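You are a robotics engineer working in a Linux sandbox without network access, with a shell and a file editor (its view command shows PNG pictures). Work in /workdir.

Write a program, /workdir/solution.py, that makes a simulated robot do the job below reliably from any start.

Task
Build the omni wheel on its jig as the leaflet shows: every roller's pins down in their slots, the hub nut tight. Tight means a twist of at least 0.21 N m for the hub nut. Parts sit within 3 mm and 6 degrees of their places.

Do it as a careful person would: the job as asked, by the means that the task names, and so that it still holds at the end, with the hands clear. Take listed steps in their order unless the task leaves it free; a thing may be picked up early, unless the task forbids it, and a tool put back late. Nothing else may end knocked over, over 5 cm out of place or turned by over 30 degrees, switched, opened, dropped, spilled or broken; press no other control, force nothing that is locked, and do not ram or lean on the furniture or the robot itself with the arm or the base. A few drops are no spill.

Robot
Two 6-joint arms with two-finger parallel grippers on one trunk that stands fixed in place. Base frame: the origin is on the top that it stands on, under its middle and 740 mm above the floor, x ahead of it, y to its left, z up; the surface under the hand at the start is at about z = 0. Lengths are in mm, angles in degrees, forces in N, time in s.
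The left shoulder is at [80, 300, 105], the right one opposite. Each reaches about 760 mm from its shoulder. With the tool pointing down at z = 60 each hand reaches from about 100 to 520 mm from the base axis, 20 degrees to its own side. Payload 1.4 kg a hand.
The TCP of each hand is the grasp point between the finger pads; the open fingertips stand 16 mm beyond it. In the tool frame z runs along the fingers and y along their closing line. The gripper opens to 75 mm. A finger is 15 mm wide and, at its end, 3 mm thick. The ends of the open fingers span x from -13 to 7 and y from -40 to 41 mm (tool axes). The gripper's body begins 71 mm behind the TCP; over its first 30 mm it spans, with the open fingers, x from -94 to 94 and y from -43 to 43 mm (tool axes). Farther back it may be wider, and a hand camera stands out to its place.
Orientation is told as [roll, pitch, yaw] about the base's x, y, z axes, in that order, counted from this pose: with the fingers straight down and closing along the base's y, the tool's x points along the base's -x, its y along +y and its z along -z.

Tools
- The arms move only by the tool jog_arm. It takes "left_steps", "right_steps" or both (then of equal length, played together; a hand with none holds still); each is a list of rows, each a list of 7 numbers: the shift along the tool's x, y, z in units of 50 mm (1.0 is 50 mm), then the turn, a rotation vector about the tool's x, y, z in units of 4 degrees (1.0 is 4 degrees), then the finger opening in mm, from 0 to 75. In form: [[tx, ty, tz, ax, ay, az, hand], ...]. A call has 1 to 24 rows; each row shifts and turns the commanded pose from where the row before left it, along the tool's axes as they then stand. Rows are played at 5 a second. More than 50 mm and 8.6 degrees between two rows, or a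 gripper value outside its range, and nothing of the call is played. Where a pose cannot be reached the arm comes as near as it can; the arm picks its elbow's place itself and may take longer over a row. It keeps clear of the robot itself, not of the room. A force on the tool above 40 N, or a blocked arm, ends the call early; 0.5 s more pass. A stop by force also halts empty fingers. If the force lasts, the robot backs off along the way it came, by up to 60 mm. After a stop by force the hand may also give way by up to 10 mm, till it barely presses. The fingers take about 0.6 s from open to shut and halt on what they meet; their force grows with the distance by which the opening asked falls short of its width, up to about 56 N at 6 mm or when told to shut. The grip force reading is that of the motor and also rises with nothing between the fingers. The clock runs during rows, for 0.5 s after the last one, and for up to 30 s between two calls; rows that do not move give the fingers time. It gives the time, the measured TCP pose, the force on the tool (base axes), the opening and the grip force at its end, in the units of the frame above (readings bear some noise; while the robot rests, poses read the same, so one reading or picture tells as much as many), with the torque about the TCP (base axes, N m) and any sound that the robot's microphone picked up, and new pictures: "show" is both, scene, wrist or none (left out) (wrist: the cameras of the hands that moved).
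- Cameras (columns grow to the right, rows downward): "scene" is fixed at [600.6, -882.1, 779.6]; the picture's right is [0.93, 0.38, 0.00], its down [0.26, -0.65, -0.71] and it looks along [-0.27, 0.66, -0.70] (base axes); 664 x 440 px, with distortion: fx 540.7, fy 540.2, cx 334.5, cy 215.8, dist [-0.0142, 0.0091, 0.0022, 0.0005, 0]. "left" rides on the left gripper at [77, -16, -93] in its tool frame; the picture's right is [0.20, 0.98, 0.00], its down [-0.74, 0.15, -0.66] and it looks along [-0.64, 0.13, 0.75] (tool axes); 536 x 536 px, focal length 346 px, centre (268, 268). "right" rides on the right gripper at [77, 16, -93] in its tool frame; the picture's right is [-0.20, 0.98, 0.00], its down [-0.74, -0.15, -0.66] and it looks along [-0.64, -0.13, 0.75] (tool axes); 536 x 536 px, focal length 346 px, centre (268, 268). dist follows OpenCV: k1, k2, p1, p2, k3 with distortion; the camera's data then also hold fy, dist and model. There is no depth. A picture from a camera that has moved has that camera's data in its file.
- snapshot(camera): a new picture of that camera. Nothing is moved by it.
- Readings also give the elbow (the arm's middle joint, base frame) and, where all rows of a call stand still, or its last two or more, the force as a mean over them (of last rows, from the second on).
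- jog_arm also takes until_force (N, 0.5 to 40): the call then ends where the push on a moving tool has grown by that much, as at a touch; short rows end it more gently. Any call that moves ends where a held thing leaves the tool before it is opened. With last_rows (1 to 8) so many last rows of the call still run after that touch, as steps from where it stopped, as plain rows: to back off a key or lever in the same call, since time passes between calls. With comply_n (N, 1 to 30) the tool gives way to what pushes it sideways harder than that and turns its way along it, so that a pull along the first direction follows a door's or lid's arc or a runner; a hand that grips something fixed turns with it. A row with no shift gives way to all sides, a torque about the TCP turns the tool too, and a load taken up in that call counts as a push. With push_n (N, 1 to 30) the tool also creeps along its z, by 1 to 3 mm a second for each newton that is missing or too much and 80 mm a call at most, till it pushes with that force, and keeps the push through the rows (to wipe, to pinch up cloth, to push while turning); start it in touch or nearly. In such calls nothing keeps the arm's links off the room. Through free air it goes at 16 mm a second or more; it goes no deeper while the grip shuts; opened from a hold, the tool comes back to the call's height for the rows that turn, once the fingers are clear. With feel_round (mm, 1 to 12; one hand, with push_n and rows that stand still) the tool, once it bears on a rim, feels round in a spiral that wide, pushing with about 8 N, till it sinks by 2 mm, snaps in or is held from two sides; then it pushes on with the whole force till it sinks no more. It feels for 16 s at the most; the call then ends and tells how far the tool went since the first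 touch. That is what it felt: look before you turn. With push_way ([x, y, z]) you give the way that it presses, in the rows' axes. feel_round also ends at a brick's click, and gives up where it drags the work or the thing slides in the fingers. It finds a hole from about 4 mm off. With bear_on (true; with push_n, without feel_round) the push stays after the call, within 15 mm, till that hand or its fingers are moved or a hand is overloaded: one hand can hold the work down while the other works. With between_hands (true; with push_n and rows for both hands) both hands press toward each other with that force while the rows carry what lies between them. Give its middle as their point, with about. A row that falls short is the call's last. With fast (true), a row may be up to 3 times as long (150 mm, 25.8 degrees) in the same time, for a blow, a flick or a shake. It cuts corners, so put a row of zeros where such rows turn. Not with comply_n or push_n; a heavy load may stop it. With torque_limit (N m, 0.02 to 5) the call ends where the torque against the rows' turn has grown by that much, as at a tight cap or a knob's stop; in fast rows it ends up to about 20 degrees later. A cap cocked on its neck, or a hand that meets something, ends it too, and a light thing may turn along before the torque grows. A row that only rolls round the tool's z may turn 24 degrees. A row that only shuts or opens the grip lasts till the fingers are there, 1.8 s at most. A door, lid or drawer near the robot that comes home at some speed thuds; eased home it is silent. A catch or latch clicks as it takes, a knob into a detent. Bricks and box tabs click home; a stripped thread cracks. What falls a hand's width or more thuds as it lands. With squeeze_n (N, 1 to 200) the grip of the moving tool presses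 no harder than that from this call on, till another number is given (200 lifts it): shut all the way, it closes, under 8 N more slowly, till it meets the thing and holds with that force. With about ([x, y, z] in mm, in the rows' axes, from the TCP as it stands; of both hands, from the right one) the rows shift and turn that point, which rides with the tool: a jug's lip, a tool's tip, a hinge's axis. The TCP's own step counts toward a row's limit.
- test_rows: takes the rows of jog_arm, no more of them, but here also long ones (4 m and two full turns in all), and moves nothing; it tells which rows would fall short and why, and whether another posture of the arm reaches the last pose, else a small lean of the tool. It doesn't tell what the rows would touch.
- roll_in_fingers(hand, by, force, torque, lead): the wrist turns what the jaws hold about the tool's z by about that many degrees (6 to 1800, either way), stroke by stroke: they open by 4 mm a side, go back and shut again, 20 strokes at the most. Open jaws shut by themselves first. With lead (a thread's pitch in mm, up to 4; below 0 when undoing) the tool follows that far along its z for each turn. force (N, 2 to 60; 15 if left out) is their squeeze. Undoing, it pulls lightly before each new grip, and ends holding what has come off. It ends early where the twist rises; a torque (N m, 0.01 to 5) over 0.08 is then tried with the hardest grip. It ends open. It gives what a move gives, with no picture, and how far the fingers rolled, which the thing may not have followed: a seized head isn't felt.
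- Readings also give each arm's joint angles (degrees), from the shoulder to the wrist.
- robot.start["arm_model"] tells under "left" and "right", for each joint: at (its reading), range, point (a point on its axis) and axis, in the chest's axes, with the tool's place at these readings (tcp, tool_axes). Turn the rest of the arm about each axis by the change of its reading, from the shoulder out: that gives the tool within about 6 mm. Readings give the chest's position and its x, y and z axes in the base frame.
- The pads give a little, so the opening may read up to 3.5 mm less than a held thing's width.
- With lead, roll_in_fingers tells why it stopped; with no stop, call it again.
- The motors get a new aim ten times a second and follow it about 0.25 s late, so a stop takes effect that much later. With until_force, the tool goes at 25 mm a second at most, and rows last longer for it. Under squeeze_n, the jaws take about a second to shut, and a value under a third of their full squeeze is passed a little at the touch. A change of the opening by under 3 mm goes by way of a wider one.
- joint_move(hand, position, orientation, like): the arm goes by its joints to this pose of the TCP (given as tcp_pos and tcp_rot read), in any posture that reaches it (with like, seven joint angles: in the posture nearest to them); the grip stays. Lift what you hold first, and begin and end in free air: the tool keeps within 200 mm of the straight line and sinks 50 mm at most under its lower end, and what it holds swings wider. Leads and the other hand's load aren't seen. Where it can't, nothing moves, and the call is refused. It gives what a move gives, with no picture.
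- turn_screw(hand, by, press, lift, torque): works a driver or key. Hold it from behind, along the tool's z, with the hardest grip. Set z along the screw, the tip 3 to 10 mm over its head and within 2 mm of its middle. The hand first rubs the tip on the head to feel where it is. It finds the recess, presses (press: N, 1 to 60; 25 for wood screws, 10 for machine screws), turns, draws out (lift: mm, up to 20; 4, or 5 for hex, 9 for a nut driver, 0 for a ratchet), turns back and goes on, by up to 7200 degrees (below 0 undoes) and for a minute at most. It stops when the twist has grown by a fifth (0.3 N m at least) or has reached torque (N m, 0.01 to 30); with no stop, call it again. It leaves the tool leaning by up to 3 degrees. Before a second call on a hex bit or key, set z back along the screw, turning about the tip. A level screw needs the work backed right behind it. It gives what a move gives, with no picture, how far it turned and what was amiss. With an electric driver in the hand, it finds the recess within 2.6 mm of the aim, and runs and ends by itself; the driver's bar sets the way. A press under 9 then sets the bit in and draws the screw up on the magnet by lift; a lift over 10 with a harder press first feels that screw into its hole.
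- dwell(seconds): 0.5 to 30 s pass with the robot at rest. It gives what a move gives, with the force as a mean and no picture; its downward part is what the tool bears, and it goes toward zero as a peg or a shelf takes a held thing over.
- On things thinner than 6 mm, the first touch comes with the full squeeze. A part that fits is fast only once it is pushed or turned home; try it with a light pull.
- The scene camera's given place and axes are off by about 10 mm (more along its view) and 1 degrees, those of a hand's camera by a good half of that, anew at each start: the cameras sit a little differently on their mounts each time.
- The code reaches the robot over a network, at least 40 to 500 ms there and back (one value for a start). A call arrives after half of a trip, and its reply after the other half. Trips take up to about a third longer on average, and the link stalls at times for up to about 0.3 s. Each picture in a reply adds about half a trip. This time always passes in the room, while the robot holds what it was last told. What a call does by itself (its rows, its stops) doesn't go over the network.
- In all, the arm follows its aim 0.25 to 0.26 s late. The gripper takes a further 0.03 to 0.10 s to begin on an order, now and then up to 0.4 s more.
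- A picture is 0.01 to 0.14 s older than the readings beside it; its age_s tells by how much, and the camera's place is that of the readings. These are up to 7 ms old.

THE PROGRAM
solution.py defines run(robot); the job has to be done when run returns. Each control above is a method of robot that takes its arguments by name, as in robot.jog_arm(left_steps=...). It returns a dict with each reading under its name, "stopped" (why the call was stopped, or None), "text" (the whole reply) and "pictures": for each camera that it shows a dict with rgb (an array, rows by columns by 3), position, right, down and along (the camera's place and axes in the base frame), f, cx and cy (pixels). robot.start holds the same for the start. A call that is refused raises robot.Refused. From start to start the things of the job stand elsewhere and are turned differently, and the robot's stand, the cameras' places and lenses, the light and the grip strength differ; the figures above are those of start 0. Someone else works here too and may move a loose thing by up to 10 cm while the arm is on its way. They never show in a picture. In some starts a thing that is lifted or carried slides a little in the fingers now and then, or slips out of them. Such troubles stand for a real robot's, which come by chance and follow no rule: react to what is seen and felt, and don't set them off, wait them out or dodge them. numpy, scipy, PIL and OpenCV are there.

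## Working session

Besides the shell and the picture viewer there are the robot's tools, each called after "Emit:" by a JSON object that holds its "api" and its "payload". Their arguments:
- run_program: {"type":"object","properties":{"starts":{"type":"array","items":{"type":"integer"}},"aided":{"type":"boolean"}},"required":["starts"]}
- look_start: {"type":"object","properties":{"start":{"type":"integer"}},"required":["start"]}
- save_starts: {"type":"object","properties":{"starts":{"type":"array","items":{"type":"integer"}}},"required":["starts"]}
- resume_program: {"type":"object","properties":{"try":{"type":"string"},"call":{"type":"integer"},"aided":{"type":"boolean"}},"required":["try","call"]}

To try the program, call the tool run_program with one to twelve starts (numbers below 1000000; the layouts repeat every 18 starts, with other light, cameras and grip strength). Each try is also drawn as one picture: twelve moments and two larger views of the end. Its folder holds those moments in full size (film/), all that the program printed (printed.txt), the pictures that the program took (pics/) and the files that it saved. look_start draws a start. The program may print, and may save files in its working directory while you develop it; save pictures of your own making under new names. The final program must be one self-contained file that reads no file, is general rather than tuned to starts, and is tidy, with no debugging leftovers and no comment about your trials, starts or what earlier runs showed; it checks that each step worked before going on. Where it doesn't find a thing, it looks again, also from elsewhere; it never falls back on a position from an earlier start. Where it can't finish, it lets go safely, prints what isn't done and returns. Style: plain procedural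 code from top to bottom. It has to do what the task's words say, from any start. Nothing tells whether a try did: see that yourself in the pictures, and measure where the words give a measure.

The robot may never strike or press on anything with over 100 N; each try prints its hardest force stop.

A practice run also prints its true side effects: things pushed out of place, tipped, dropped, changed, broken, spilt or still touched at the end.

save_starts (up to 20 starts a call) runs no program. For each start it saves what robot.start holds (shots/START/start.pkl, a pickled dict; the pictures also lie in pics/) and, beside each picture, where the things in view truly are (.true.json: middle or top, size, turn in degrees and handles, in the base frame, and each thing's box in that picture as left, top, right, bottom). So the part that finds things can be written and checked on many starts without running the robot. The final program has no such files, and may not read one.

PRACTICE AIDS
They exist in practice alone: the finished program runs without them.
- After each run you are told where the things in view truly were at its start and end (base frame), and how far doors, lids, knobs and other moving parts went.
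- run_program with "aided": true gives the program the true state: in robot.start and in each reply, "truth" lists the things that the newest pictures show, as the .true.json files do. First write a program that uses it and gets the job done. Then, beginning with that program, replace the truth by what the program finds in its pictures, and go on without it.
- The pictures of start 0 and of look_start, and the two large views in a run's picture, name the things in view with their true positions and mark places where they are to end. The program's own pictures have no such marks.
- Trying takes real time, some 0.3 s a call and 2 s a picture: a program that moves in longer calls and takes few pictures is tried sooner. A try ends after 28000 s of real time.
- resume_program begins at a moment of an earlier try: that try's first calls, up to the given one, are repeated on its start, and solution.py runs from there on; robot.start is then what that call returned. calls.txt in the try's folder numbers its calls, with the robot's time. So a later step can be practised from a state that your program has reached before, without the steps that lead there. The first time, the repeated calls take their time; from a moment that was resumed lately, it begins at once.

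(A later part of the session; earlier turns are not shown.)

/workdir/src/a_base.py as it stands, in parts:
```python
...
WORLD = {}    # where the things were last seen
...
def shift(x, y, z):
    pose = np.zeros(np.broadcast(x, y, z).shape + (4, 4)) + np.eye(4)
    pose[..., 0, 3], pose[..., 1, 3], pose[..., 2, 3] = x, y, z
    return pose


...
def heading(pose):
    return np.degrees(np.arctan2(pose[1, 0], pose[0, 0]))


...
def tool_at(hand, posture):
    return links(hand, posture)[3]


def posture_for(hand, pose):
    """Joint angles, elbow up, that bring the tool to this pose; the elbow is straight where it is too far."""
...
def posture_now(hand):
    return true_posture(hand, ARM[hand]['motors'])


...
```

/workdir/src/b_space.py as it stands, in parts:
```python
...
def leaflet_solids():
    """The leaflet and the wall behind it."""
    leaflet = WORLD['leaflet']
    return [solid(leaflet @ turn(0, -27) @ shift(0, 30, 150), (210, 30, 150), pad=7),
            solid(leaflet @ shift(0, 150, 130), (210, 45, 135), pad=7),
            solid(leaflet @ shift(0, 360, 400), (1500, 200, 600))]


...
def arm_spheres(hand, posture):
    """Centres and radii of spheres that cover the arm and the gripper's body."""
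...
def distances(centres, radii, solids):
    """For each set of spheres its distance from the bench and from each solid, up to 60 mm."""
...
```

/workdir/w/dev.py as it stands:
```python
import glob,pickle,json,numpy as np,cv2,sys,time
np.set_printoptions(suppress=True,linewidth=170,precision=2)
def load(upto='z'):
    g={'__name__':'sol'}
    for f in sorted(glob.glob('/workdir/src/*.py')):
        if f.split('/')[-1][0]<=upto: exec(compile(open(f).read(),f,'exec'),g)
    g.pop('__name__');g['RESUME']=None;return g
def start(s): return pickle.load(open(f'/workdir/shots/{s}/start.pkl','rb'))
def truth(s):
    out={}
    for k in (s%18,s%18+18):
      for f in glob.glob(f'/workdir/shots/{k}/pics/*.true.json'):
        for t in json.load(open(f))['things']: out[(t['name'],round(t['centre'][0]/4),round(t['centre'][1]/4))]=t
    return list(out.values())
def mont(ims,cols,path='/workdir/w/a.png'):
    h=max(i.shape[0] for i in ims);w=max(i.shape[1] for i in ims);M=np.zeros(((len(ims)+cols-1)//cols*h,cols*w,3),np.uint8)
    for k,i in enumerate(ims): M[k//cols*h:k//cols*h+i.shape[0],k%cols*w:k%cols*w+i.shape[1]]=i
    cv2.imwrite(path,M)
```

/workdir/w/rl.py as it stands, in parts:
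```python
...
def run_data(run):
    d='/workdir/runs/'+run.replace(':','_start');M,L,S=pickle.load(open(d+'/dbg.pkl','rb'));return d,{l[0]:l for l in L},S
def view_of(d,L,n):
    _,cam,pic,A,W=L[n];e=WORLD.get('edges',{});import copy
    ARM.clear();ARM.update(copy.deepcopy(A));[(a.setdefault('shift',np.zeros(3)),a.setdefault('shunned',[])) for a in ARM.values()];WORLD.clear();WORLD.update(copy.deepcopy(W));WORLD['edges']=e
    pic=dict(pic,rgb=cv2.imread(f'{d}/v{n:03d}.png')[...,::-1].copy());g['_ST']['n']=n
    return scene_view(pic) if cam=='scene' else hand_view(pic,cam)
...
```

```bash
cd /workdir; for s in 141 159 177; do echo == $s; grep -n "CHECKPOINT nut" -A28 runs/046_start$s/log.txt | head -45 | cut -c1-220; done; cat w/show.py; cat w/rl.py
```

```text
== 141
291: 758.3 c386 p161 CHECKPOINT nut cpu 66
292- 758.3 c386 p161 travel left [ -6.0  26.0  66.0  48.0  -0.0 -36.0] 3
293- 763.4 c388 p162 collar 1.80 0 -5.80
294- 763.4 c388 p162 PLAN nut inf [746.4 243.4  -1.5] 0
295- 763.4 c388 p162 pulls 44 78.41
296- 763.4 c388 p162 travel left [  -8.0   60.0   50.0   25.0  -25.0 -108.0] 2
297- 771.1 c390 p163 collar 0.94 0 -20.40
298- 771.1 c390 p163 take nut [ -3.2 -18.2 -46.6   0.3   0.0  -0.3] at [744.7 241.6   0.6] [0.0 0.0 1.0]
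299- 773.8 c392 p164 collar 0.87 0 -19.40
300- 773.8 c392 p164 take nut [  1.3 -13.0 -30.8   0.1  -0.1  -0.3] at [744.5 243.7   0.2] [0.0 0.0 1.0]
301- 778.5 c395 p165 hooked [ 1.1 -3.2 -0.5  0.4  0.3 -0.3] [  -6.6   70.9   36.7   25.6  -24.1 -106.5] [-0.4 -0.1  0.0]
302- 784.0 c397 p166 pulled [-126.6  -59.8   -0.0] [ 1.1 -5.8  0.9  1.1  0.2 -0.9] 0.00 [-0.1  0.8  0.2]
303: 786.8 c398 p166 CHECKPOINT nut cpu 69
304- 786.8 c398 p166 travel left [  -6.0   29.0   64.0   63.0    2.0 -103.0] 1
305- 790.1 c400 p167 collar 1.83 0 -24.00
306- 790.1 c400 p167 PLAN nut 7.25 [625.4 186.0  -2.4] 0
307- 790.1 c400 p167 travel left [-11.0  49.0  51.0  50.0   0.0   1.0] 1
308- 795.2 c402 p168 collar 1.25 0 -7.40
309- 795.2 c402 p168 take nut [ -5.8   2.4 -46.3   0.1   0.1  -0.0] at [623.0 184.8  -2.0] [ 0.0 -0.0  1.0]
310- 798.4 c404 p169 collar 0.99 0 -16.00
311- 798.4 c404 p169 take nut [-4.3 -0.3 -5.1  0.2  0.1 -0.0] at [621.5 184.4  -0.2] [0.0 0.0 1.0]
312- 804.8 c407 p169 take settled [ 0.1  0.1 -0.5 -0.5  0.7 -0.0] [-11.4  56.0  48.2  46.5   0.8   0.3]
313- 809.1 c410 p170 held 28.70 [ 3.6  0.3 -1.5  0.1 -2.2  0.0]
314- 809.1 c410 p170 travel left [-38.0  18.0  81.0  53.0  -1.0  -3.0] 3
315- 813.4 c411 p170  line up 22.50 [0.0 0.0 0.0 0.0 0.0 0.0]
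316- 813.4 c412 p171    miss [-0.6 -1.6 20.0 -0.2  1.3 -0.2] held [ 6.0  0.2 22.2] wheel [403.0  37.3   1.0  -0.4   0.2  73.7] [ 1.8 -0.9 -0.2] 28.70
317- 817.4 c414 p172    miss [-0.7 -0.4 20.3  0.2  1.2 -0.1] held [ 5.8  0.2 22.5] wheel [403.2  38.1   1.0  -0.3   0.3  73.9] [ 0.1  0.2 -0.9] 28.70
318- 821.2 c416 p173    miss [-0.9 -0.3 22.7  0.5  1.3 -0.2] held [ 5.8  0.3 22.6] wheel [403.9  38.7   0.4  -0.4   0.2  74.1] [ 0.9 -0.3  0.3] 28.70
319- 825.2 c418 p174    miss [-0.5 -0.4 22.6  0.4  1.2 -0.1] held [ 5.7  0.3 22.6] wheel [403.2  38.5   0.4  -0.3   0.2  73.9] [-0.6 -0.4 -1.3] 28.70
320- 829.1 c420 p175    miss [-2.0  0.1 22.5  0.4  1.5 -0.1] held [ 5.9  0.3 22.4] wheel [403.8  38.7   0.8  -0.3   0.2  74.1] [-0.8  1.0 -1.4] 28.70
321- 832.9 c422 p176    miss [-1.0 -0.3 22.7  0.4  1.3 -0.0] held [ 5.8  0.3 22.5] wheel [403.8  38.5   0.7  -0.3   0.2  74.0] [-0.3 -0.2 -1.2] 28.70
322- 836.7 c424 p177    miss [-0.5  0.3 22.8  0.4  1.3 -0.0] held [ 5.8  0.3 22.6] wheel [403.7  38.3   0.7  -0.3   0.2  74.1] [-0.3 -0.1 -0.2] 28.70
323- 840.5 c425 p177   sink 14.00 1
324- 840.5 c426 p178    miss [-0.3 -0.2 17.3 -1.0  1.5  0.3] held [ 6.4 -0.2 21.5] wheel [403.4  38.4   0.5  -0.3   0.3  73.9] [-0.7  1.3 -1.1] 28.70
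325- 844.6 c427 p178   sink 14.00 1.50
326- 844.6 c428 p179    miss [ 0.9 -0.1 17.1 -0.2  1.5 -0.2] held [ 6.2  0.1 21.8] wheel [403.1  38.5   0.2  -0.2   0.1  74.0] [-0.4  1.4 -0.4] 28.70
327- 844.6 c428 p179  line up 22.50 [0.5 0.0 0.0 0.0 0.0 0.0]
328- 844.6 c429 p180    miss [ 0.6 -0.1 17.0 -0.3  1.4 -0.2] held [ 6.2  0.1 21.9] wheel [403.1  38.5   0.2  -0.2   0.1  74.0] [-0.4  1.4 -0.4] 28.70
329- 848.6 c431 p181    miss [ 0.3  0.9 19.6  0.8  0.7  0.2] held [ 5.8  0.3 22.5] wheel [403.0  37.8   0.4  -0.3   0.1  73.8] [-0.3 -1.5 -0.8] 28.70
330- 852.5 c433 p182    miss [ 0.7  0.3 21.3  0.8  0.3  0.0] held [ 5.6  0.4 22.7] wheel [402.9  38.0   0.6  -0.3   0.1  73.9] [ 0.8  0.4 -0.1] 28.70
331- 856.4 c435 p183    miss [-0.6 -0.1 21.3  0.6  0.6  0.1] held [ 5.9  0.3 22.4] wheel [403.3  37.5   0.7  -0.4   0.2  73.8] [ 0.1 -0.5 -0.4] 28.70
== 159
272: 630.5 c345 p141 CHECKPOINT nut cpu 60
273- 630.5 c345 p141 park left [-20.0 -18.0 110.0  78.0   0.0   0.0] True
274- 634.9 c346 p141 travel right [ 166.0   63.0   38.0   31.0    4.0 -104.0] 4
275- 649.2 c350 p142 park right [-10.0 -18.0 110.0  78.0   0.0 -80.0] True
276- 660.9 c352 p142 travel left [ -5.0  23.0  72.0  45.0   1.0 -89.0] 1
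277- 665.3 c354 p143 collar 2.36 0 -24.40
278- 665.3 c354 p143 PLAN nut inf [748.5 242.2  -1.2] 0
279- 665.3 c354 p143 pulls 43 75.40
280- 665.3 c354 p143 travel left [  -9.0   58.0   56.0   18.0  -27.0 -107.0] 2
281- 671.7 c356 p144 collar 1.16 0 -19.40
282- 671.7 c356 p144 take nut [ -1.4 -17.9 -44.5   0.4   0.3  -0.2] at [745.2 242.3   2.1] [0.0 0.0 1.0]
283- 674.1 c358 p145 collar 1.14 0 -17.80
284- 674.1 c358 p145 take nut [  0.7 -10.4 -29.1   0.1   0.1  -0.2] at [744.9 242.5   2.5] [0.0 0.0 1.0]
285- 678.4 c361 p146 hooked [ 0.8 -2.6 -0.7  0.4  0.3 -0.1] [  -7.0   67.7   44.8   17.7  -25.4 -105.2] [-2.4 -0.3  0.2]
286- 683.6 c363 p147 pulled [-126.7  -59.6   -0.0] [ 1.2 -3.6  0.5  0.8  0.2 -0.7] 0.40 [0.1 1.2 0.1]
287: 686.2 c364 p147 CHECKPOINT nut cpu 63
288- 686.2 c364 p147 travel left [  -6.0   49.0   38.0   77.0    2.0 -103.0] 1
289- 689.8 c366 p148 collar 2.87 0 -24.00
290- 689.8 c366 p148 PLAN nut 7.16 [620.7 184.4   0.8] 0
291- 689.8 c366 p148 travel left [-12.0  48.0  53.0  49.0   0.0   0.0] 3
292- 695.5 c368 p149 collar 0.93 0 -12.40
293- 695.5 c368 p149 take nut [ -5.6  -0.7 -48.6  -0.2  -0.1  -0.1] at [620.5 185.0  -0.2] [0.0 0.0 1.0]
294- 698.6 c370 p150 collar 0.43 0 -15.00
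295- 698.6 c370 p150 take nut [-3.3 -0.1 -6.8 -0.2  0.1  0.1] at [619.8 185.8   0.0] [0.0 0.0 1.0]
296- 702.7 c372 p150 take settled [-0.1  0.6  0.8  0.2  0.2 -0.1] [-11.5  54.5  50.7  45.0   0.2   0.6]
297- 706.8 c375 p151 held 28.50 [ 3.6  0.2  0.2  0.2 -1.3 -0.0]
298- 706.8 c375 p151 travel left [-37.0  17.0  83.0  51.0  -0.0  -1.0] 3
299- 710.9 c376 p151  line up 22.50 [0.0 0.0 0.0 0.0 0.0 0.0]
300- 710.9 c377 p152    miss [ 1.2  0.1 19.4  0.4  0.1 -0.0] held [ 4.2  0.4 21.1] wheel [403.0  37.9   1.1  -0.2  -0.2  -0.6] [ 1.1 -0.4  0.1] 28.50
301- 714.4 c379 p153    miss [-1.2 -0.2 20.1 -0.6  0.3  0.1] held [ 4.4  0.1 20.9] wheel [403.4  38.0   0.7  -0.3  -0.1  -0.5] [ 0.3  1.2 -0.8] 28.50
302- 717.8 c381 p154    miss [-1.2 -0.0 20.4 -0.1  0.3  0.3] held [ 4.5  0.1 20.8] wheel [402.7  37.2   0.9  -0.3  -0.1  -0.6] [-0.4  0.3 -1.2] 28.50
303- 721.1 c383 p155    miss [ 0.5  0.3 20.8  0.2  0.1  0.2] held [ 4.0  0.2 21.6] wheel [402.9  37.4   1.0  -0.2  -0.2  -0.6] [-0.5  0.7  0.2] 28.50
304- 724.4 c385 p156    miss [-1.6 -0.2 19.4 -0.8  0.0 -0.1] held [ 4.4 -0.0 20.8] wheel [403.2  37.7   1.1  -0.3  -0.0  -0.5] [ 0.1  1.2 -0.3] 28.50
305- 728.0 c387 p157    miss [ 0.1  0.1 20.3  0.3  0.2  0.1] held [ 4.1  0.2 21.5] wheel [403.4  37.6   0.9  -0.3  -0.1  -0.5] [-0.1 -0.2 -0.5] 28.50
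306- 731.3 c389 p158    miss [-0.1 -0.1 20.5  0.3  0.1 -0.1] held [ 4.1  0.3 21.5] wheel [403.4  38.0   0.7  -0.2  -0.1  -0.5] [ 0.1  0.4 -1.1] 28.50
307- 734.5 c390 p158   sink 14.00 1
308- 734.5 c391 p159    miss [-1.1  0.0 17.7 -0.7  0.4 -0.0] held [ 5.0  0.2 20.0] wheel [403.7  38.7   0.9  -0.2  -0.1  -0.4] [-1.3  0.5 -1.0] 28.50
309- 738.0 c392 p159   sink 14.00 1.50
310- 738.0 c393 p160    miss [ 1.4  0.2 13.1 -0.6  0.6 -0.1] held [ 4.9 -0.0 20.1] wheel [403.7  39.0   1.0  -0.2   0.0  -0.3] [ 0.1 -0.4 -0.5] 28.50
311- 741.5 c394 p160   sink 7.00 1
312- 741.5 c395 p161    miss [ 1.2  0.2  6.9  0.3 -1.0 -0.1] held [ 4.8  0.1 20.0] wheel [402.9  39.1   0.7  -0.0   0.2  -0.4] [ 0.0 -0.3 -0.2] 28.40
313- 745.8 c398 p162 IN PLACE nut [ 1.4 -0.8  6.5 -0.6 -1.0 -0.0]
314- 745.8 c398 p162 IN PLACE nut [ 1.4 -0.8  6.5 -0.6 -1.0 -0.0]
315- 745.8 c398 p162 STRAYS nut []
== 177
270: 540.7 c337 p139 CHECKPOINT nut cpu 55
271- 540.7 c337 p139 travel left [ -5.0  24.0  70.0  46.0   0.0 -18.0] 3
272- 544.5 c339 p140 collar 1.64 0 2.60
273- 544.5 c339 p140 PLAN nut inf [745.1 244.3  -0.1] 0
274- 544.5 c339 p140 pulls 44 72.34
275- 544.5 c339 p140 travel left [  -8.0   59.0   51.0   24.0  -25.0 -108.0] 3
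276- 552.3 c341 p141 collar 1.18 0 -17.40
277- 552.3 c341 p141 take nut [ -2.6 -14.3 -43.7   0.2   0.2  -0.4] at [743.5 242.8   0.9] [0.0 0.0 1.0]
278- 554.2 c343 p142 collar 1.30 0 -18.40
279- 554.2 c343 p142 take nut [ -0.7 -14.8 -30.7   0.3   0.2  -0.5] at [743.2 241.9   0.5] [0.0 0.0 1.0]
280- 558.1 c346 p143 hooked [-0.1 -1.5 -0.5  0.0 -0.1 -0.1] [  -6.8   70.3   37.6   25.8  -24.6 -106.7] [-3.6  0.9  0.7]
281- 563.0 c348 p144 pulled [-126.5  -59.9   -0.0] [ 0.9 -5.9  1.3  0.9  0.5 -0.8] 0.00 [-0.5 -0.6  0.5]
282: 565.1 c349 p144 CHECKPOINT nut cpu 58
283- 565.1 c349 p144 travel left [  -7.0   27.0   68.0   61.0    2.0 -103.0] 1
284- 567.9 c351 p145 collar 1.60 0 -24.40
285- 567.9 c351 p145 PLAN nut 7.17 [625.5 185.7   3.8] 0
286- 567.9 c351 p145 travel left [-11.0  49.0  51.0  50.0   0.0   1.0] 1
287- 572.5 c353 p146 collar 0.66 0 -10.40
288- 572.5 c353 p146 take nut [ -6.8  -0.1 -46.1  -0.0  -0.1   0.1] at [623.4 186.8  -1.2] [0.0 0.0 1.0]
289- 574.8 c355 p147 collar 0.62 0 -14.40
290- 574.8 c355 p147 take nut [-3.9  0.3 -8.5  0.0  0.1  0.2] at [623.3 185.8  -1.1] [0.0 0.0 1.0]
291- 581.4 c359 p147 take settled [-0.3 -0.6  1.6 -0.4  1.0 -0.1] [-11.3  56.9  46.0  48.0   0.9   0.4]
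292- 585.1 c362 p148 held 28.60 [ 1.7  0.4 -2.4  1.3 -1.8 -0.0]
293- 585.1 c362 p148 travel left [-37.0  18.0  81.0  53.0   1.0  -1.0] 3
294- 588.6 c363 p148  line up 22.50 [0.0 0.0 0.0 0.0 0.0 0.0]
295- 588.6 c364 p149    miss [ 0.7 -0.4 18.5 -0.5  0.5  0.1] held [ 7.3  0.2 22.7] wheel [402.1  37.4   0.6  -0.2  -0.2  -0.8] [ 0.1 -0.5 -0.6] 28.60
296- 591.5 c366 p150    miss [-1.2  0.3 20.6 -0.0  0.6  0.1] held [ 7.5  0.4 22.5] wheel [402.1  37.3   0.4  -0.2  -0.2  -0.8] [-0.7  0.2 -0.7] 28.60
297- 594.2 c368 p151    miss [-1.1  0.3 20.6  0.1  0.6  0.1] held [ 7.5  0.4 22.5] wheel [402.7  37.6   0.5  -0.3  -0.2  -0.7] [ 0.4  0.0 -1.7] 28.60
298- 597.1 c370 p152    miss [-0.5  0.2 20.6  0.1  0.5  0.1] held [ 7.5  0.3 22.5] wheel [402.3  37.9   0.2  -0.2  -0.1  -0.7] [ 0.8  0.2 -0.3] 28.60
299- 599.9 c372 p153    miss [ 0.2 -0.3 20.4 -0.0  0.3 -0.0] held [ 7.3  0.4 22.8] wheel [402.6  38.2   0.3  -0.2  -0.2  -0.7] [-0.7  0.6 -0.2] 28.60
300- 602.7 c374 p154    miss [-0.7 -0.0 21.2  0.1  0.4  0.1] held [ 7.4  0.4 22.6] wheel [402.5  37.6   0.8  -0.3  -0.1  -0.8] [-0.6  0.3 -1.2] 28.60
301- 605.5 c376 p155    miss [-0.3 -0.0 21.4  0.1  0.3 -0.1] held [ 7.5  0.4 22.6] wheel [402.8  37.8   0.7  -0.2  -0.2  -0.7] [ 0.1 -0.3 -0.9] 28.60
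302- 608.4 c377 p155   sink 14.00 1
303- 608.4 c378 p156    miss [ 0.4  0.1 16.5 -0.3  0.9 -0.1] held [ 7.8  0.3 22.1] wheel [402.5  37.8   0.5  -0.2  -0.2  -0.7] [-0.4  1.3 -0.2] 28.60
304- 611.2 c379 p156   sink 14.00 1.50
305- 611.2 c380 p157    miss [ 1.3 -0.0 11.9 -0.4  1.3  0.1] held [ 7.5  0.2 22.4] wheel [402.5  37.9   0.3  -0.2  -0.2  -0.7] [-0.2  0.2 -1.1] 28.60
306- 614.0 c381 p157   sink 7.00 1
307- 614.0 c382 p158    miss [ 0.8  0.1  7.0  0.2 -0.3 -0.1] held [ 7.7  0.2 21.8] wheel [401.9  38.1   0.3  -0.2   0.1  -0.6] [-1.0  0.0 -1.0] 28.60
308- 617.6 c385 p159 IN PLACE nut [ 0.1 -0.1  7.3  0.3 -0.5 -0.0]
309- 617.6 c385 p159 IN PLACE nut [ 0.1 -0.1  7.3  0.3 -0.5 -0.0]
310- 617.6 c385 p159 STRAYS nut []
import sys,pickle,cv2,numpy as np,glob
from dev import mont
run='/workdir/runs/'+sys.argv[1].replace(':','_start');M,L,S=pickle.load(open(run+'/dbg.pkl','rb'))
idx=eval(sys.argv[2]);cols=int(sys.argv[3]) if len(sys.argv)>3 else 3
x0,y0,w,h,s=eval(sys.argv[4]) if len(sys.argv)>4 else (0,0,536,440,1)
ims=[]
for n in idx:
    im=cv2.imread(f'{run}/v{n:03d}.png');im=np.uint8(255*(im/255.)**.65)
    if im.shape[0]!=536: im=cv2.resize(im,(int(w*s),int(w*s*440/664)),interpolation=cv2.INTER_AREA)
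    else: im=cv2.resize(im[y0:y0+h,x0:x0+w],None,fx=s,fy=s,interpolation=cv2.INTER_CUBIC if s>=1 else cv2.INTER_AREA)
    if len(sys.argv)<6:
      for tag,px,P in S.get(n,[]):
        for u in px.astype('f'): cv2.circle(im,tuple(np.int32((u-[x0,y0]+.5)*s).tolist()),0 if s<1.6 else 1,(0,255,0),-1)
    cv2.putText(im,f'{n} '+'|'.join(t[0] for t in S.get(n,[]))[:60],(3,14),0,.45,(0,255,255),1);ims.append(im)
mont(ims,cols)
from dev import *
import os;os.chdir('/tmp')
globals().update(g:=load())
def run_data(run):
    d='/workdir/runs/'+run.replace(':','_start');M,L,S=pickle.load(open(d+'/dbg.pkl','rb'));return d,{l[0]:l for l in L},S
def view_of(d,L,n):
    _,cam,pic,A,W=L[n];e=WORLD.get('edges',{});import copy
    ARM.clear();ARM.update(copy.deepcopy(A));[(a.setdefault('shift',np.zeros(3)),a.setdefault('shunned',[])) for a in ARM.values()];WORLD.clear();WORLD.update(copy.deepcopy(W));WORLD['edges']=e
    pic=dict(pic,rgb=cv2.imread(f'{d}/v{n:03d}.png')[...,::-1].copy());g['_ST']['n']=n
    return scene_view(pic) if cam=='scene' else hand_view(pic,cam)
def nearest_slot(wheel,load,layer=0):
    c=[seat(layer,k)@turn(2,a) for k in range(5) for a in (0,180)]
    return min(c,key=lambda s:np.abs(to_step(inverse(wheel@s)@load)[[0,1,5]]).sum())
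```

```bash
cd /workdir/w; cat dev.py; cat > lf1.py <<'E'
from rl import *
T=shift(400,355,0)
for run,n in (('046:141',165),('046:159',146),('046:177',143)):
    d,L,S=run_data(run); v=view_of(d,L,n)
    lf=WORLD['leaflet']; print(run,'leaflet',lf[:3,3],heading(lf))
    M=pickle.load(open(d+'/dbg.pkl','rb'))[0]
    q0=posture_now('left')
    view_of(d,L,n+1); q1=posture_now('left')
    print(q0,q1)
    t0=tool_at('left',q0); t1=tool_at('left',q1)
    pull=(t1-t0)[:3,3]
    for f in np.linspace(0,1,11):
        q=posture_for('left',shift(*(pull*f))@t0)
        c,r=arm_spheres('left',q)
        ds=np.array([distances(c[None,i:i+1],r[i:i+1],leaflet_solids())[0,1:] for i in range(len(r))])
        i,j=np.unravel_index(ds.argmin(),ds.shape)
        print(f'{f:.1f}',q.round(),'gap',ds.min().round(1),'sphere',i,'solid',j,c[i].round(),r[i])
E
python3 lf1.py; python3 show.py 046:177 "[140,141,142,143,144,145]" 3 "(0,0,536,536,0.8)" x
```

```text
import glob,pickle,json,numpy as np,cv2,sys,time
np.set_printoptions(suppress=True,linewidth=170,precision=2)
def load(upto='z'):
    g={'__name__':'sol'}
    for f in sorted(glob.glob('/workdir/src/*.py')):
        if f.split('/')[-1][0]<=upto: exec(compile(open(f).read(),f,'exec'),g)
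    g.pop('__name__');g['RESUME']=None;return g
def start(s): return pickle.load(open(f'/workdir/shots/{s}/start.pkl','rb'))
def truth(s):
    out={}
    for k in (s%18,s%18+18):
      for f in glob.glob(f'/workdir/shots/{k}/pics/*.true.json'):
        for t in json.load(open(f))['things']: out[(t['name'],round(t['centre'][0]/4),round(t['centre'][1]/4))]=t
    return list(out.values())
def mont(ims,cols,path='/workdir/w/a.png'):
    h=max(i.shape[0] for i in ims);w=max(i.shape[1] for i in ims);M=np.zeros(((len(ims)+cols-1)//cols*h,cols*w,3),np.uint8)
    for k,i in enumerate(ims): M[k//cols*h:k//cols*h+i.shape[0],k%cols*w:k%cols*w+i.shape[1]]=i
    cv2.imwrite(path,M)
046:141 leaflet [404.0 252.0   0.0] -4.0000000000000195
[  -6.6   70.9   36.7   25.6  -24.1 -106.5] [ -15.7   41.2   92.9    1.7  -30.9 -114.0]
0.0 [  -7.0   71.0   37.0   26.0  -24.0 -107.0] gap 6.5 sphere 1 solid 0 [202.0 284.0 148.0] 38.0
0.1 [  -7.0   66.0   47.0   21.0  -25.0 -107.0] gap 2.9 sphere 27 solid 0 [648.0 241.0  99.0] 42.0
0.2 [  -8.0   62.0   55.0   17.0  -25.0 -108.0] gap -5.4 sphere 28 solid 0 [640.0 277.0  85.0] 22.0
0.3 [  -9.0   58.0   61.0   14.0  -26.0 -108.0] gap -15.0 sphere 28 solid 0 [627.0 271.0  85.0] 22.0
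0.4 [ -10.0   55.0   67.0   12.0  -26.0 -109.0] gap -24.6 sphere 14 solid 0 [604.0 275.0  40.0] 6.0
0.5 [ -11.0   52.0   72.0   10.0  -27.0 -110.0] gap -21.5 sphere 14 solid 0 [592.0 269.0  40.0] 6.0
0.6 [ -12.0   50.0   77.0    8.0  -28.0 -110.0] gap -15.5 sphere 14 solid 0 [580.0 263.0  40.0] 6.0
0.7 [ -13.0   48.0   81.0    7.0  -28.0 -111.0] gap -9.4 sphere 14 solid 0 [567.0 257.0  40.0] 6.0
0.8 [ -14.0   45.0   85.0    5.0  -29.0 -112.0] gap -3.4 sphere 14 solid 0 [555.0 251.0  40.0] 6.0
0.9 [ -15.0   43.0   89.0    4.0  -30.0 -113.0] gap 2.7 sphere 14 solid 0 [542.0 245.0  40.0] 6.0
1.0 [ -16.0   41.0   92.0    3.0  -31.0 -114.0] gap 8.8 sphere 14 solid 0 [530.0 239.0  41.0] 6.0
046:159 leaflet [401.0 252.0   0.0] -4.0000000000000195
[  -7.0   67.7   44.8   17.7  -25.4 -105.2] [ -16.4   40.8   95.8   -3.4  -32.7 -112.7]
0.0 [  -7.0   68.0   45.0   18.0  -25.0 -105.0] gap 7.6 sphere 27 solid 0 [656.0 244.0  95.0] 42.0
0.1 [  -8.0   63.0   53.0   14.0  -26.0 -106.0] gap 3.0 sphere 27 solid 0 [644.0 238.0  95.0] 42.0
0.2 [  -9.0   60.0   60.0   11.0  -27.0 -106.0] gap -5.7 sphere 28 solid 0 [636.0 274.0  83.0] 22.0
0.3 [  -9.0   57.0   66.0    8.0  -27.0 -107.0] gap -14.7 sphere 28 solid 0 [624.0 268.0  83.0] 22.0
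0.4 [ -10.0   54.0   71.0    6.0  -28.0 -108.0] gap -23.3 sphere 14 solid 0 [603.0 273.0  37.0] 6.0
0.5 [ -11.0   52.0   76.0    4.0  -29.0 -108.0] gap -21.4 sphere 14 solid 0 [590.0 267.0  37.0] 6.0
0.6 [ -12.0   49.0   80.0    2.0  -29.0 -109.0] gap -15.4 sphere 14 solid 0 [578.0 261.0  37.0] 6.0
0.7 [ -13.0   47.0   84.0    1.0  -30.0 -110.0] gap -9.3 sphere 14 solid 0 [565.0 255.0  37.0] 6.0
0.8 [ -14.0   45.0   88.0   -0.0  -31.0 -111.0] gap -3.2 sphere 14 solid 0 [553.0 249.0  37.0] 6.0
0.9 [ -15.0   43.0   92.0   -1.0  -32.0 -111.0] gap 2.8 sphere 14 solid 0 [540.0 243.0  37.0] 6.0
1.0 [ -16.0   41.0   95.0   -2.0  -32.0 -112.0] gap 8.9 sphere 14 solid 0 [528.0 237.0  37.0] 6.0
046:177 leaflet [401.0 255.0   0.0] -5.0000000000000195
[  -6.8   70.3   37.6   25.8  -24.6 -106.7] [ -15.9   41.0   92.9    2.0  -30.8 -114.1]
0.0 [  -7.0   70.0   38.0   26.0  -25.0 -107.0] gap 8.7 sphere 27 solid 0 [658.0 246.0  98.0] 42.0
0.1 [  -8.0   65.0   47.0   21.0  -25.0 -107.0] gap 4.1 sphere 27 solid 0 [646.0 240.0  99.0] 42.0
0.2 [  -8.0   61.0   55.0   18.0  -26.0 -108.0] gap -4.6 sphere 28 solid 0 [638.0 275.0  86.0] 22.0
0.3 [  -9.0   58.0   61.0   15.0  -26.0 -109.0] gap -13.6 sphere 28 solid 0 [626.0 269.0  86.0] 22.0
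0.4 [ -10.0   55.0   67.0   13.0  -27.0 -109.0] gap -23.9 sphere 14 solid 0 [602.0 273.0  41.0] 6.0
0.5 [ -11.0   52.0   72.0   11.0  -27.0 -110.0] gap -19.8 sphere 14 solid 0 [590.0 267.0  41.0] 6.0
0.6 [ -12.0   50.0   76.0    9.0  -28.0 -111.0] gap -13.5 sphere 14 solid 0 [578.0 261.0  41.0] 6.0
0.7 [ -13.0   48.0   81.0    8.0  -29.0 -111.0] gap -7.2 sphere 14 solid 0 [566.0 255.0  41.0] 6.0
0.8 [ -14.0   45.0   84.0    6.0  -29.0 -112.0] gap -0.9 sphere 14 solid 0 [554.0 249.0  42.0] 6.0
0.9 [ -15.0   43.0   88.0    5.0  -30.0 -113.0] gap 5.5 sphere 14 solid 0 [541.0 243.0  42.0] 6.0
1.0 [ -16.0   41.0   91.0    4.0  -31.0 -114.0] gap 11.8 sphere 14 solid 0 [529.0 237.0  42.0] 6.0
```

View /workdir/w/a.png

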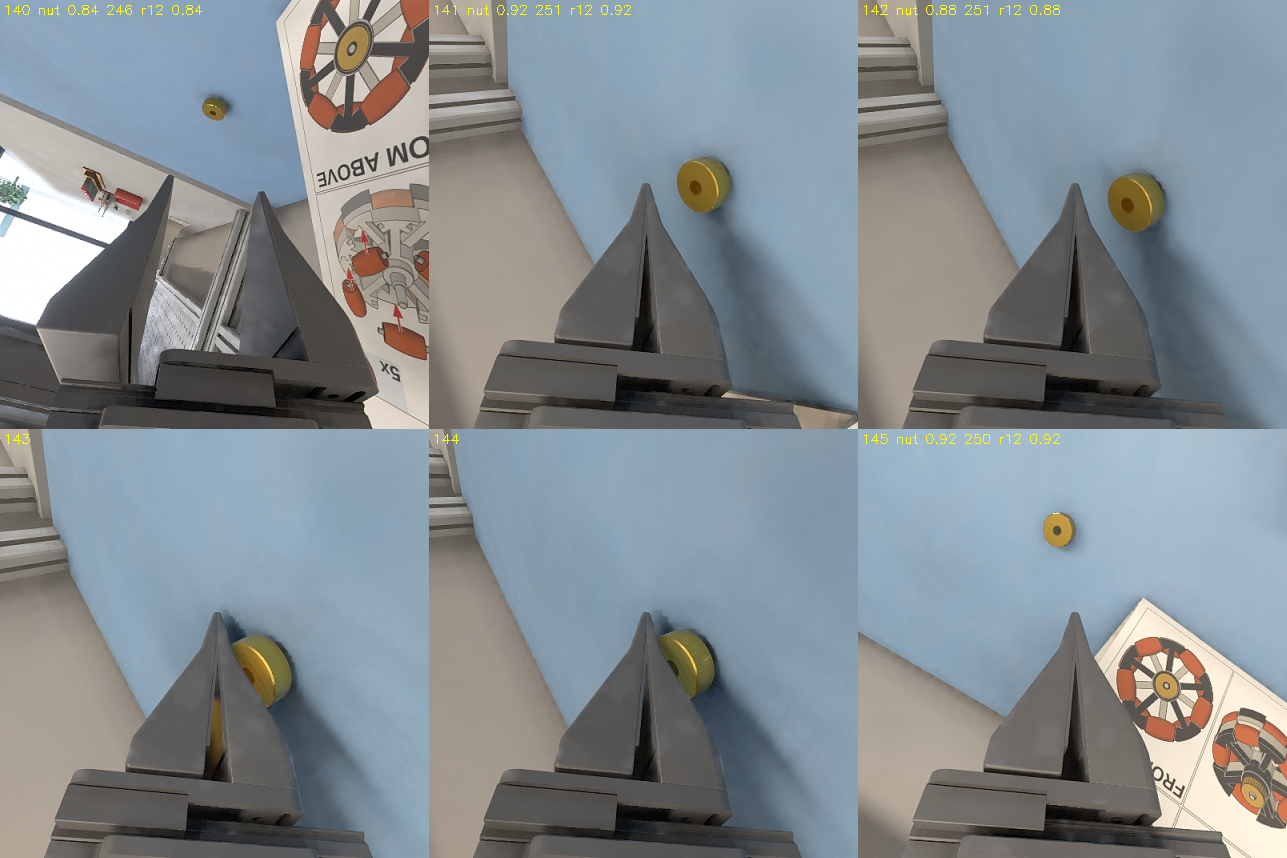

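```bash
cd /workdir; sed -n 1,200p src/a_base.py; cat w/ed.py; ls runs/046_start177/cp*
```

```text
"""Builds the omni wheel: five rollers, middle plate, five rollers, cover plate, hub nut.

Lengths are in mm and angles in degrees. A pose is a 4x4 matrix, a posture six joint angles.
"""
import cv2
import numpy as np
from scipy.optimize import least_squares, linear_sum_assignment
from scipy.sparse.csgraph import dijkstra
from scipy.spatial.transform import Rotation

ARM = {}      # for each hand: posture, motor aims, calibration, what it holds
WORLD = {}    # where the things were last seen


# ---------------------------------------------------------------- poses

def turn(axis, degrees):
    """Rotation about x, y or z (0, 1, 2)."""
    angle = np.radians(degrees)
    pose = np.zeros(np.shape(angle) + (4, 4)) + np.eye(4)
    i, j = (axis + 1) % 3, (axis + 2) % 3
    pose[..., i, i] = pose[..., j, j] = np.cos(angle)
    pose[..., j, i] = np.sin(angle)
    pose[..., i, j] = -np.sin(angle)
    return pose


def shift(x, y, z):
    pose = np.zeros(np.broadcast(x, y, z).shape + (4, 4)) + np.eye(4)
    pose[..., 0, 3], pose[..., 1, 3], pose[..., 2, 3] = x, y, z
    return pose


def inverse(pose):
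    return np.linalg.inv(pose)


def carry(pose, points):
    """The points of a frame, seen from outside of it."""
    return points @ np.swapaxes(pose[..., :3, :3], -1, -2) + pose[..., None, :3, 3]


def to_step(pose):
    """A pose as shift and rotation vector."""
    return np.r_[pose[:3, 3], Rotation.from_matrix(pose[:3, :3]).as_rotvec(degrees=True)]


def from_step(step):
    pose = shift(*step[:3])
    pose[:3, :3] = Rotation.from_rotvec(step[3:], degrees=True).as_matrix()
    return pose


def heading(pose):
    return np.degrees(np.arctan2(pose[1, 0], pose[0, 0]))


def level(pose, z):
    """The pose laid flat at this height."""
    return shift(pose[0, 3], pose[1, 3], z) @ turn(2, heading(pose))


def lean(pose):
    return np.degrees(np.arccos(np.clip(pose[..., 2, 2], -1, 1)))


def apart(a, b):
    """Level distance between two poses."""
    return np.linalg.norm((a - b)[..., :2, 3], axis=-1)


def grid(*values):
    """All combinations of the values, as flat arrays."""
    return [a.ravel().astype(float) for a in np.meshgrid(*values, indexing='ij')]


def unit(vectors):
    return vectors / np.maximum(np.linalg.norm(vectors, axis=-1, keepdims=True), 1e-9)


def ring(radius, count):
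    angle = np.arange(count) * 2 * np.pi / count
    return radius * np.c_[np.cos(angle), np.sin(angle)]


def at_height(points, z):
    return np.c_[points, np.full(len(points), float(z))]


# ---------------------------------------------------------------- the parts

ROLLER_CIRCLE = 48.8      # from the shaft to a roller's axis
RIM = 58.6                # outer radius of the spoke plates
JIG_TOP = 41.0
HUB_FACE = 55.0           # top of the hub's spokes above the bench
MIDDLE_FACE = 22.9        # top of the middle plate's spokes above its underside
COVER_TOP = 19.6
SHAFT_STEP = 95.0         # where the plain shaft ends and the thread begins
SHAFT_TOP = 116.0
THREAD_START = 7.0        # the nut slides down the shaft to this height above the cover
NUT_RADIUS, NUT_HEIGHT = 15.0, 15.0
NUT_MIDDLE = 9.3          # of its knurled body, above the end of its collar
BARREL, BARREL_END, BARREL_HALF = 11.0, 8.65, 16.5
PIN_DEPTH = 4.0           # a seated roller's axis below the face with the slots
IN_HOLDER = 16.0          # a roller's axis above the bench in its holder

NAMES = {'roller': 'roller', 'middle': 'middle plate', 'cover': 'cover plate', 'nut': 'nut'}
PLACES = {'hub': np.eye(4), 'middle': shift(0, 0, HUB_FACE) @ turn(2, 36),
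          'cover': shift(0, 0, HUB_FACE + MIDDLE_FACE) @ turn(2, 36), 'nut': shift(0, 0, HUB_FACE + MIDDLE_FACE + COVER_TOP)}
NUT_RIMS = np.vstack([at_height(ring(radius, 36), z) for radius, z in ((7.8, 0), (NUT_RADIUS, 4), (NUT_RADIUS, NUT_HEIGHT))])


def star(slots):
    """Outline of five spokes with their heads. The gaps for the rollers lie at 0, 72, ... degrees."""
    spoke = turn(2, 36)[:2, :2]
    half = [spoke @ [15.5, -3.85], spoke @ [47.9, -3.85], [41, 17.3]]
    if slots:
        half += [[45.9, 17.3], [45.9, 22.9], [51.7, 22.9], [51.7, 17.3]]
    half = np.array(half + [RIM * turn(2, a)[:2, 0] for a in (17.2, 26.6)])
    mirror = spoke @ np.diag([1, -1]) @ spoke.T
    one = np.vstack([[16, 0], half, RIM * spoke[:, 0], half[::-1] @ mirror])
    return np.vstack([one @ turn(2, 72 * k)[:2, :2].T for k in range(5)])


# Each shape is a stack of prisms: outline, from z, to z, and the edges that show
# (b: bottom, t: top, u: upright corners, s: the sides of a round one, h: rim of a hole).
SHAPES = {
    'hub': [(star(False), 41.15, 49.5, 'b'), (star(True), 49.5, HUB_FACE, 'tu'),
            (ring(6, 24), HUB_FACE, SHAFT_STEP, 's'), (ring(4, 24), SHAFT_STEP, SHAFT_TOP, '')],
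    'middle': [(star(False) @ turn(2, 36)[:2, :2].T, 0, 8.5, 'btu'), (star(False), 8.5, 17.4, 'b'),
               (star(True), 17.4, MIDDLE_FACE, 'tu'), (ring(13, 48), MIDDLE_FACE, 31.3, 'ts'),
               (ring(6.28, 24), 31.3, 31.3, 'h')],
    'cover': [(star(False), 0, 8.3, 'btu'), (ring(17.4, 48), 8.3, COVER_TOP, 'ts'),
              (ring(6.27, 24), COVER_TOP, COVER_TOP, 'h')],
    'nut': [(ring(14.9, 48), 4.0, 14.2, 'bts'), (ring(14.1, 48), 14.2, NUT_HEIGHT, 't')],
    'collar': [(ring(7.8, 40), 0, 4.0, 'bt')],
}


# ---------------------------------------------------------------- the arms

HANDS = ('left', 'right')
OTHER = {'left': 'right', 'right': 'left'}
BASE = {'left': (60, 300), 'right': (60, -300)}
LIMITS = {'left': np.array([[-173, -88, 20, -88, -88, -118], [148, 118, 175, 88, 88, 118]]),
          'right': np.array([[-148, -88, 20, -88, -88, -118], [173, 118, 175, 88, 88, 118]])}
DOWN = turn(1, 180)       # fingers down, closing along y
READY = np.array([0, 25, 74, 81, 0, 0.0])     # about this posture the readings of the TCP's place are true
FINGERTIP = 16.0


def links(hand, posture):
    """Frames of the upper arm, the forearm, the wrist and the tool."""
    q = np.moveaxis(np.asarray(posture, float), -1, 0)
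    upper = shift(*BASE[hand], 105) @ turn(2, q[0]) @ shift(20, 0, 0) @ turn(1, q[1])
    fore = upper @ shift(0, 0, 264) @ turn(1, q[2])
    wrist = fore @ shift(-60, 0, 245) @ turn(1, q[3])
    return upper, fore, wrist, wrist @ shift(0, 0, 74) @ turn(0, q[4]) @ turn(2, q[5]) @ shift(44, 0, 166.3)


def tool_at(hand, posture):
    return links(hand, posture)[3]


def posture_for(hand, pose):
    """Joint angles, elbow up, that bring the tool to this pose; the elbow is straight where it is too far."""
    centre = (pose @ np.array([-44, 0, -166.3, 1]))[..., :3] - [*BASE[hand], 105]
    swing = np.arctan2(centre[..., 1], centre[..., 0])
    rest = turn(2, -np.degrees(swing)) @ pose
    pitch = np.arctan2(rest[..., 0, 2], rest[..., 2, 2]) % (2 * np.pi)
    out = np.hypot(centre[..., 0], centre[..., 1]) - 20 - 74 * np.sin(pitch)
    up = centre[..., 2] - 74 * np.cos(pitch)
    fore = np.hypot(60, 245)
    bend = np.arccos(np.clip((out ** 2 + up ** 2 - 264 ** 2 - fore ** 2) / (2 * 264 * fore), -1, 1))
    shoulder = np.arctan2(out, up) - np.arctan2(fore * np.sin(bend), 264 + fore * np.cos(bend))
    elbow = bend + np.arctan2(60, 245)
    return np.degrees(np.stack([swing, shoulder, elbow, pitch - shoulder - elbow,
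                                -np.arcsin(np.clip(rest[..., 1, 2], -1, 1)),
                                np.arctan2(rest[..., 1, 0], rest[..., 1, 1])], -1))


def true_posture(hand, motors):
    """The posture that the arm is in when its motors read so."""
    return posture_for(hand, shift(*ARM[hand]['shift']) @ tool_at(hand, motors)) + ARM[hand]['offset']


def motors_for(hand, posture):
    return posture_for(hand, shift(*-ARM[hand]['shift']) @ tool_at(hand, posture - ARM[hand]['offset']))


def slack(hand, posture):
    """Degrees left till a joint's limit, or till the robot would refuse to come nearer to a shoulder, a foot or the mast."""
    motors = motors_for(hand, posture)
    to_limits = np.minimum(np.minimum(motors, posture) - LIMITS[hand][0], LIMITS[hand][1] - np.maximum(motors, posture))
    wrist, tool = links(hand, motors)[2:]
    points = np.concatenate([carry(tool, np.array([[82, 16 if hand == 'right' else -16, -99], [-44, 0, -166], [-80, 0, -90]])),
                             carry(wrist, np.array([[-70, 0, 65]]))], -2)
    mast = (13 - 0.34 * np.maximum(points[..., 2:] - 98, 0)) * [1, 0]
    keep_off = (BASE[hand], [84, 60, 0, 0]), (BASE[OTHER[hand]], [84, 100, 95, 84]), (mast, [42, 65, 45, 65])
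    room = np.min([np.linalg.norm(points[..., :2] - axis, axis=-1) - least for axis, least in keep_off], 0)
def sub(f,*pairs):
    p='/workdir/src/'+f;s=open(p).read()
    for a,b in zip(pairs[::2],pairs[1::2]):
        assert s.count(a)==1,(f,s.count(a),a)
        s=s.replace(a,b)
    open(p,'w').write(s)
def func(f,name,text):
    import re
    p='/workdir/src/'+f;s=open(p).read();a=s.index('def '+name+'(');m=re.search(r'\n\n\n(?=\S)',s[a:]);b=a+m.end() if m else len(s)
    open(p,'w').write(s[:a]+(text.strip('\n')+('\n\n\n' if m else '\n') if text else '')+s[b:])
runs/046_start177/cp107.pkl
runs/046_start177/cp134.pkl
runs/046_start177/cp158.pkl
runs/046_start177/cp186.pkl
runs/046_start177/cp207.pkl
runs/046_start177/cp234.pkl
runs/046_start177/cp256.pkl
runs/046_start177/cp283.pkl
runs/046_start177/cp29.pkl
runs/046_start177/cp307.pkl
runs/046_start177/cp337.pkl
runs/046_start177/cp349.pkl
runs/046_start177/cp385.pkl
runs/046_start177/cp506.pkl
runs/046_start177/cp58.pkl
runs/046_start177/cp83.pkl
runs/046_start177/cp85.pkl
```

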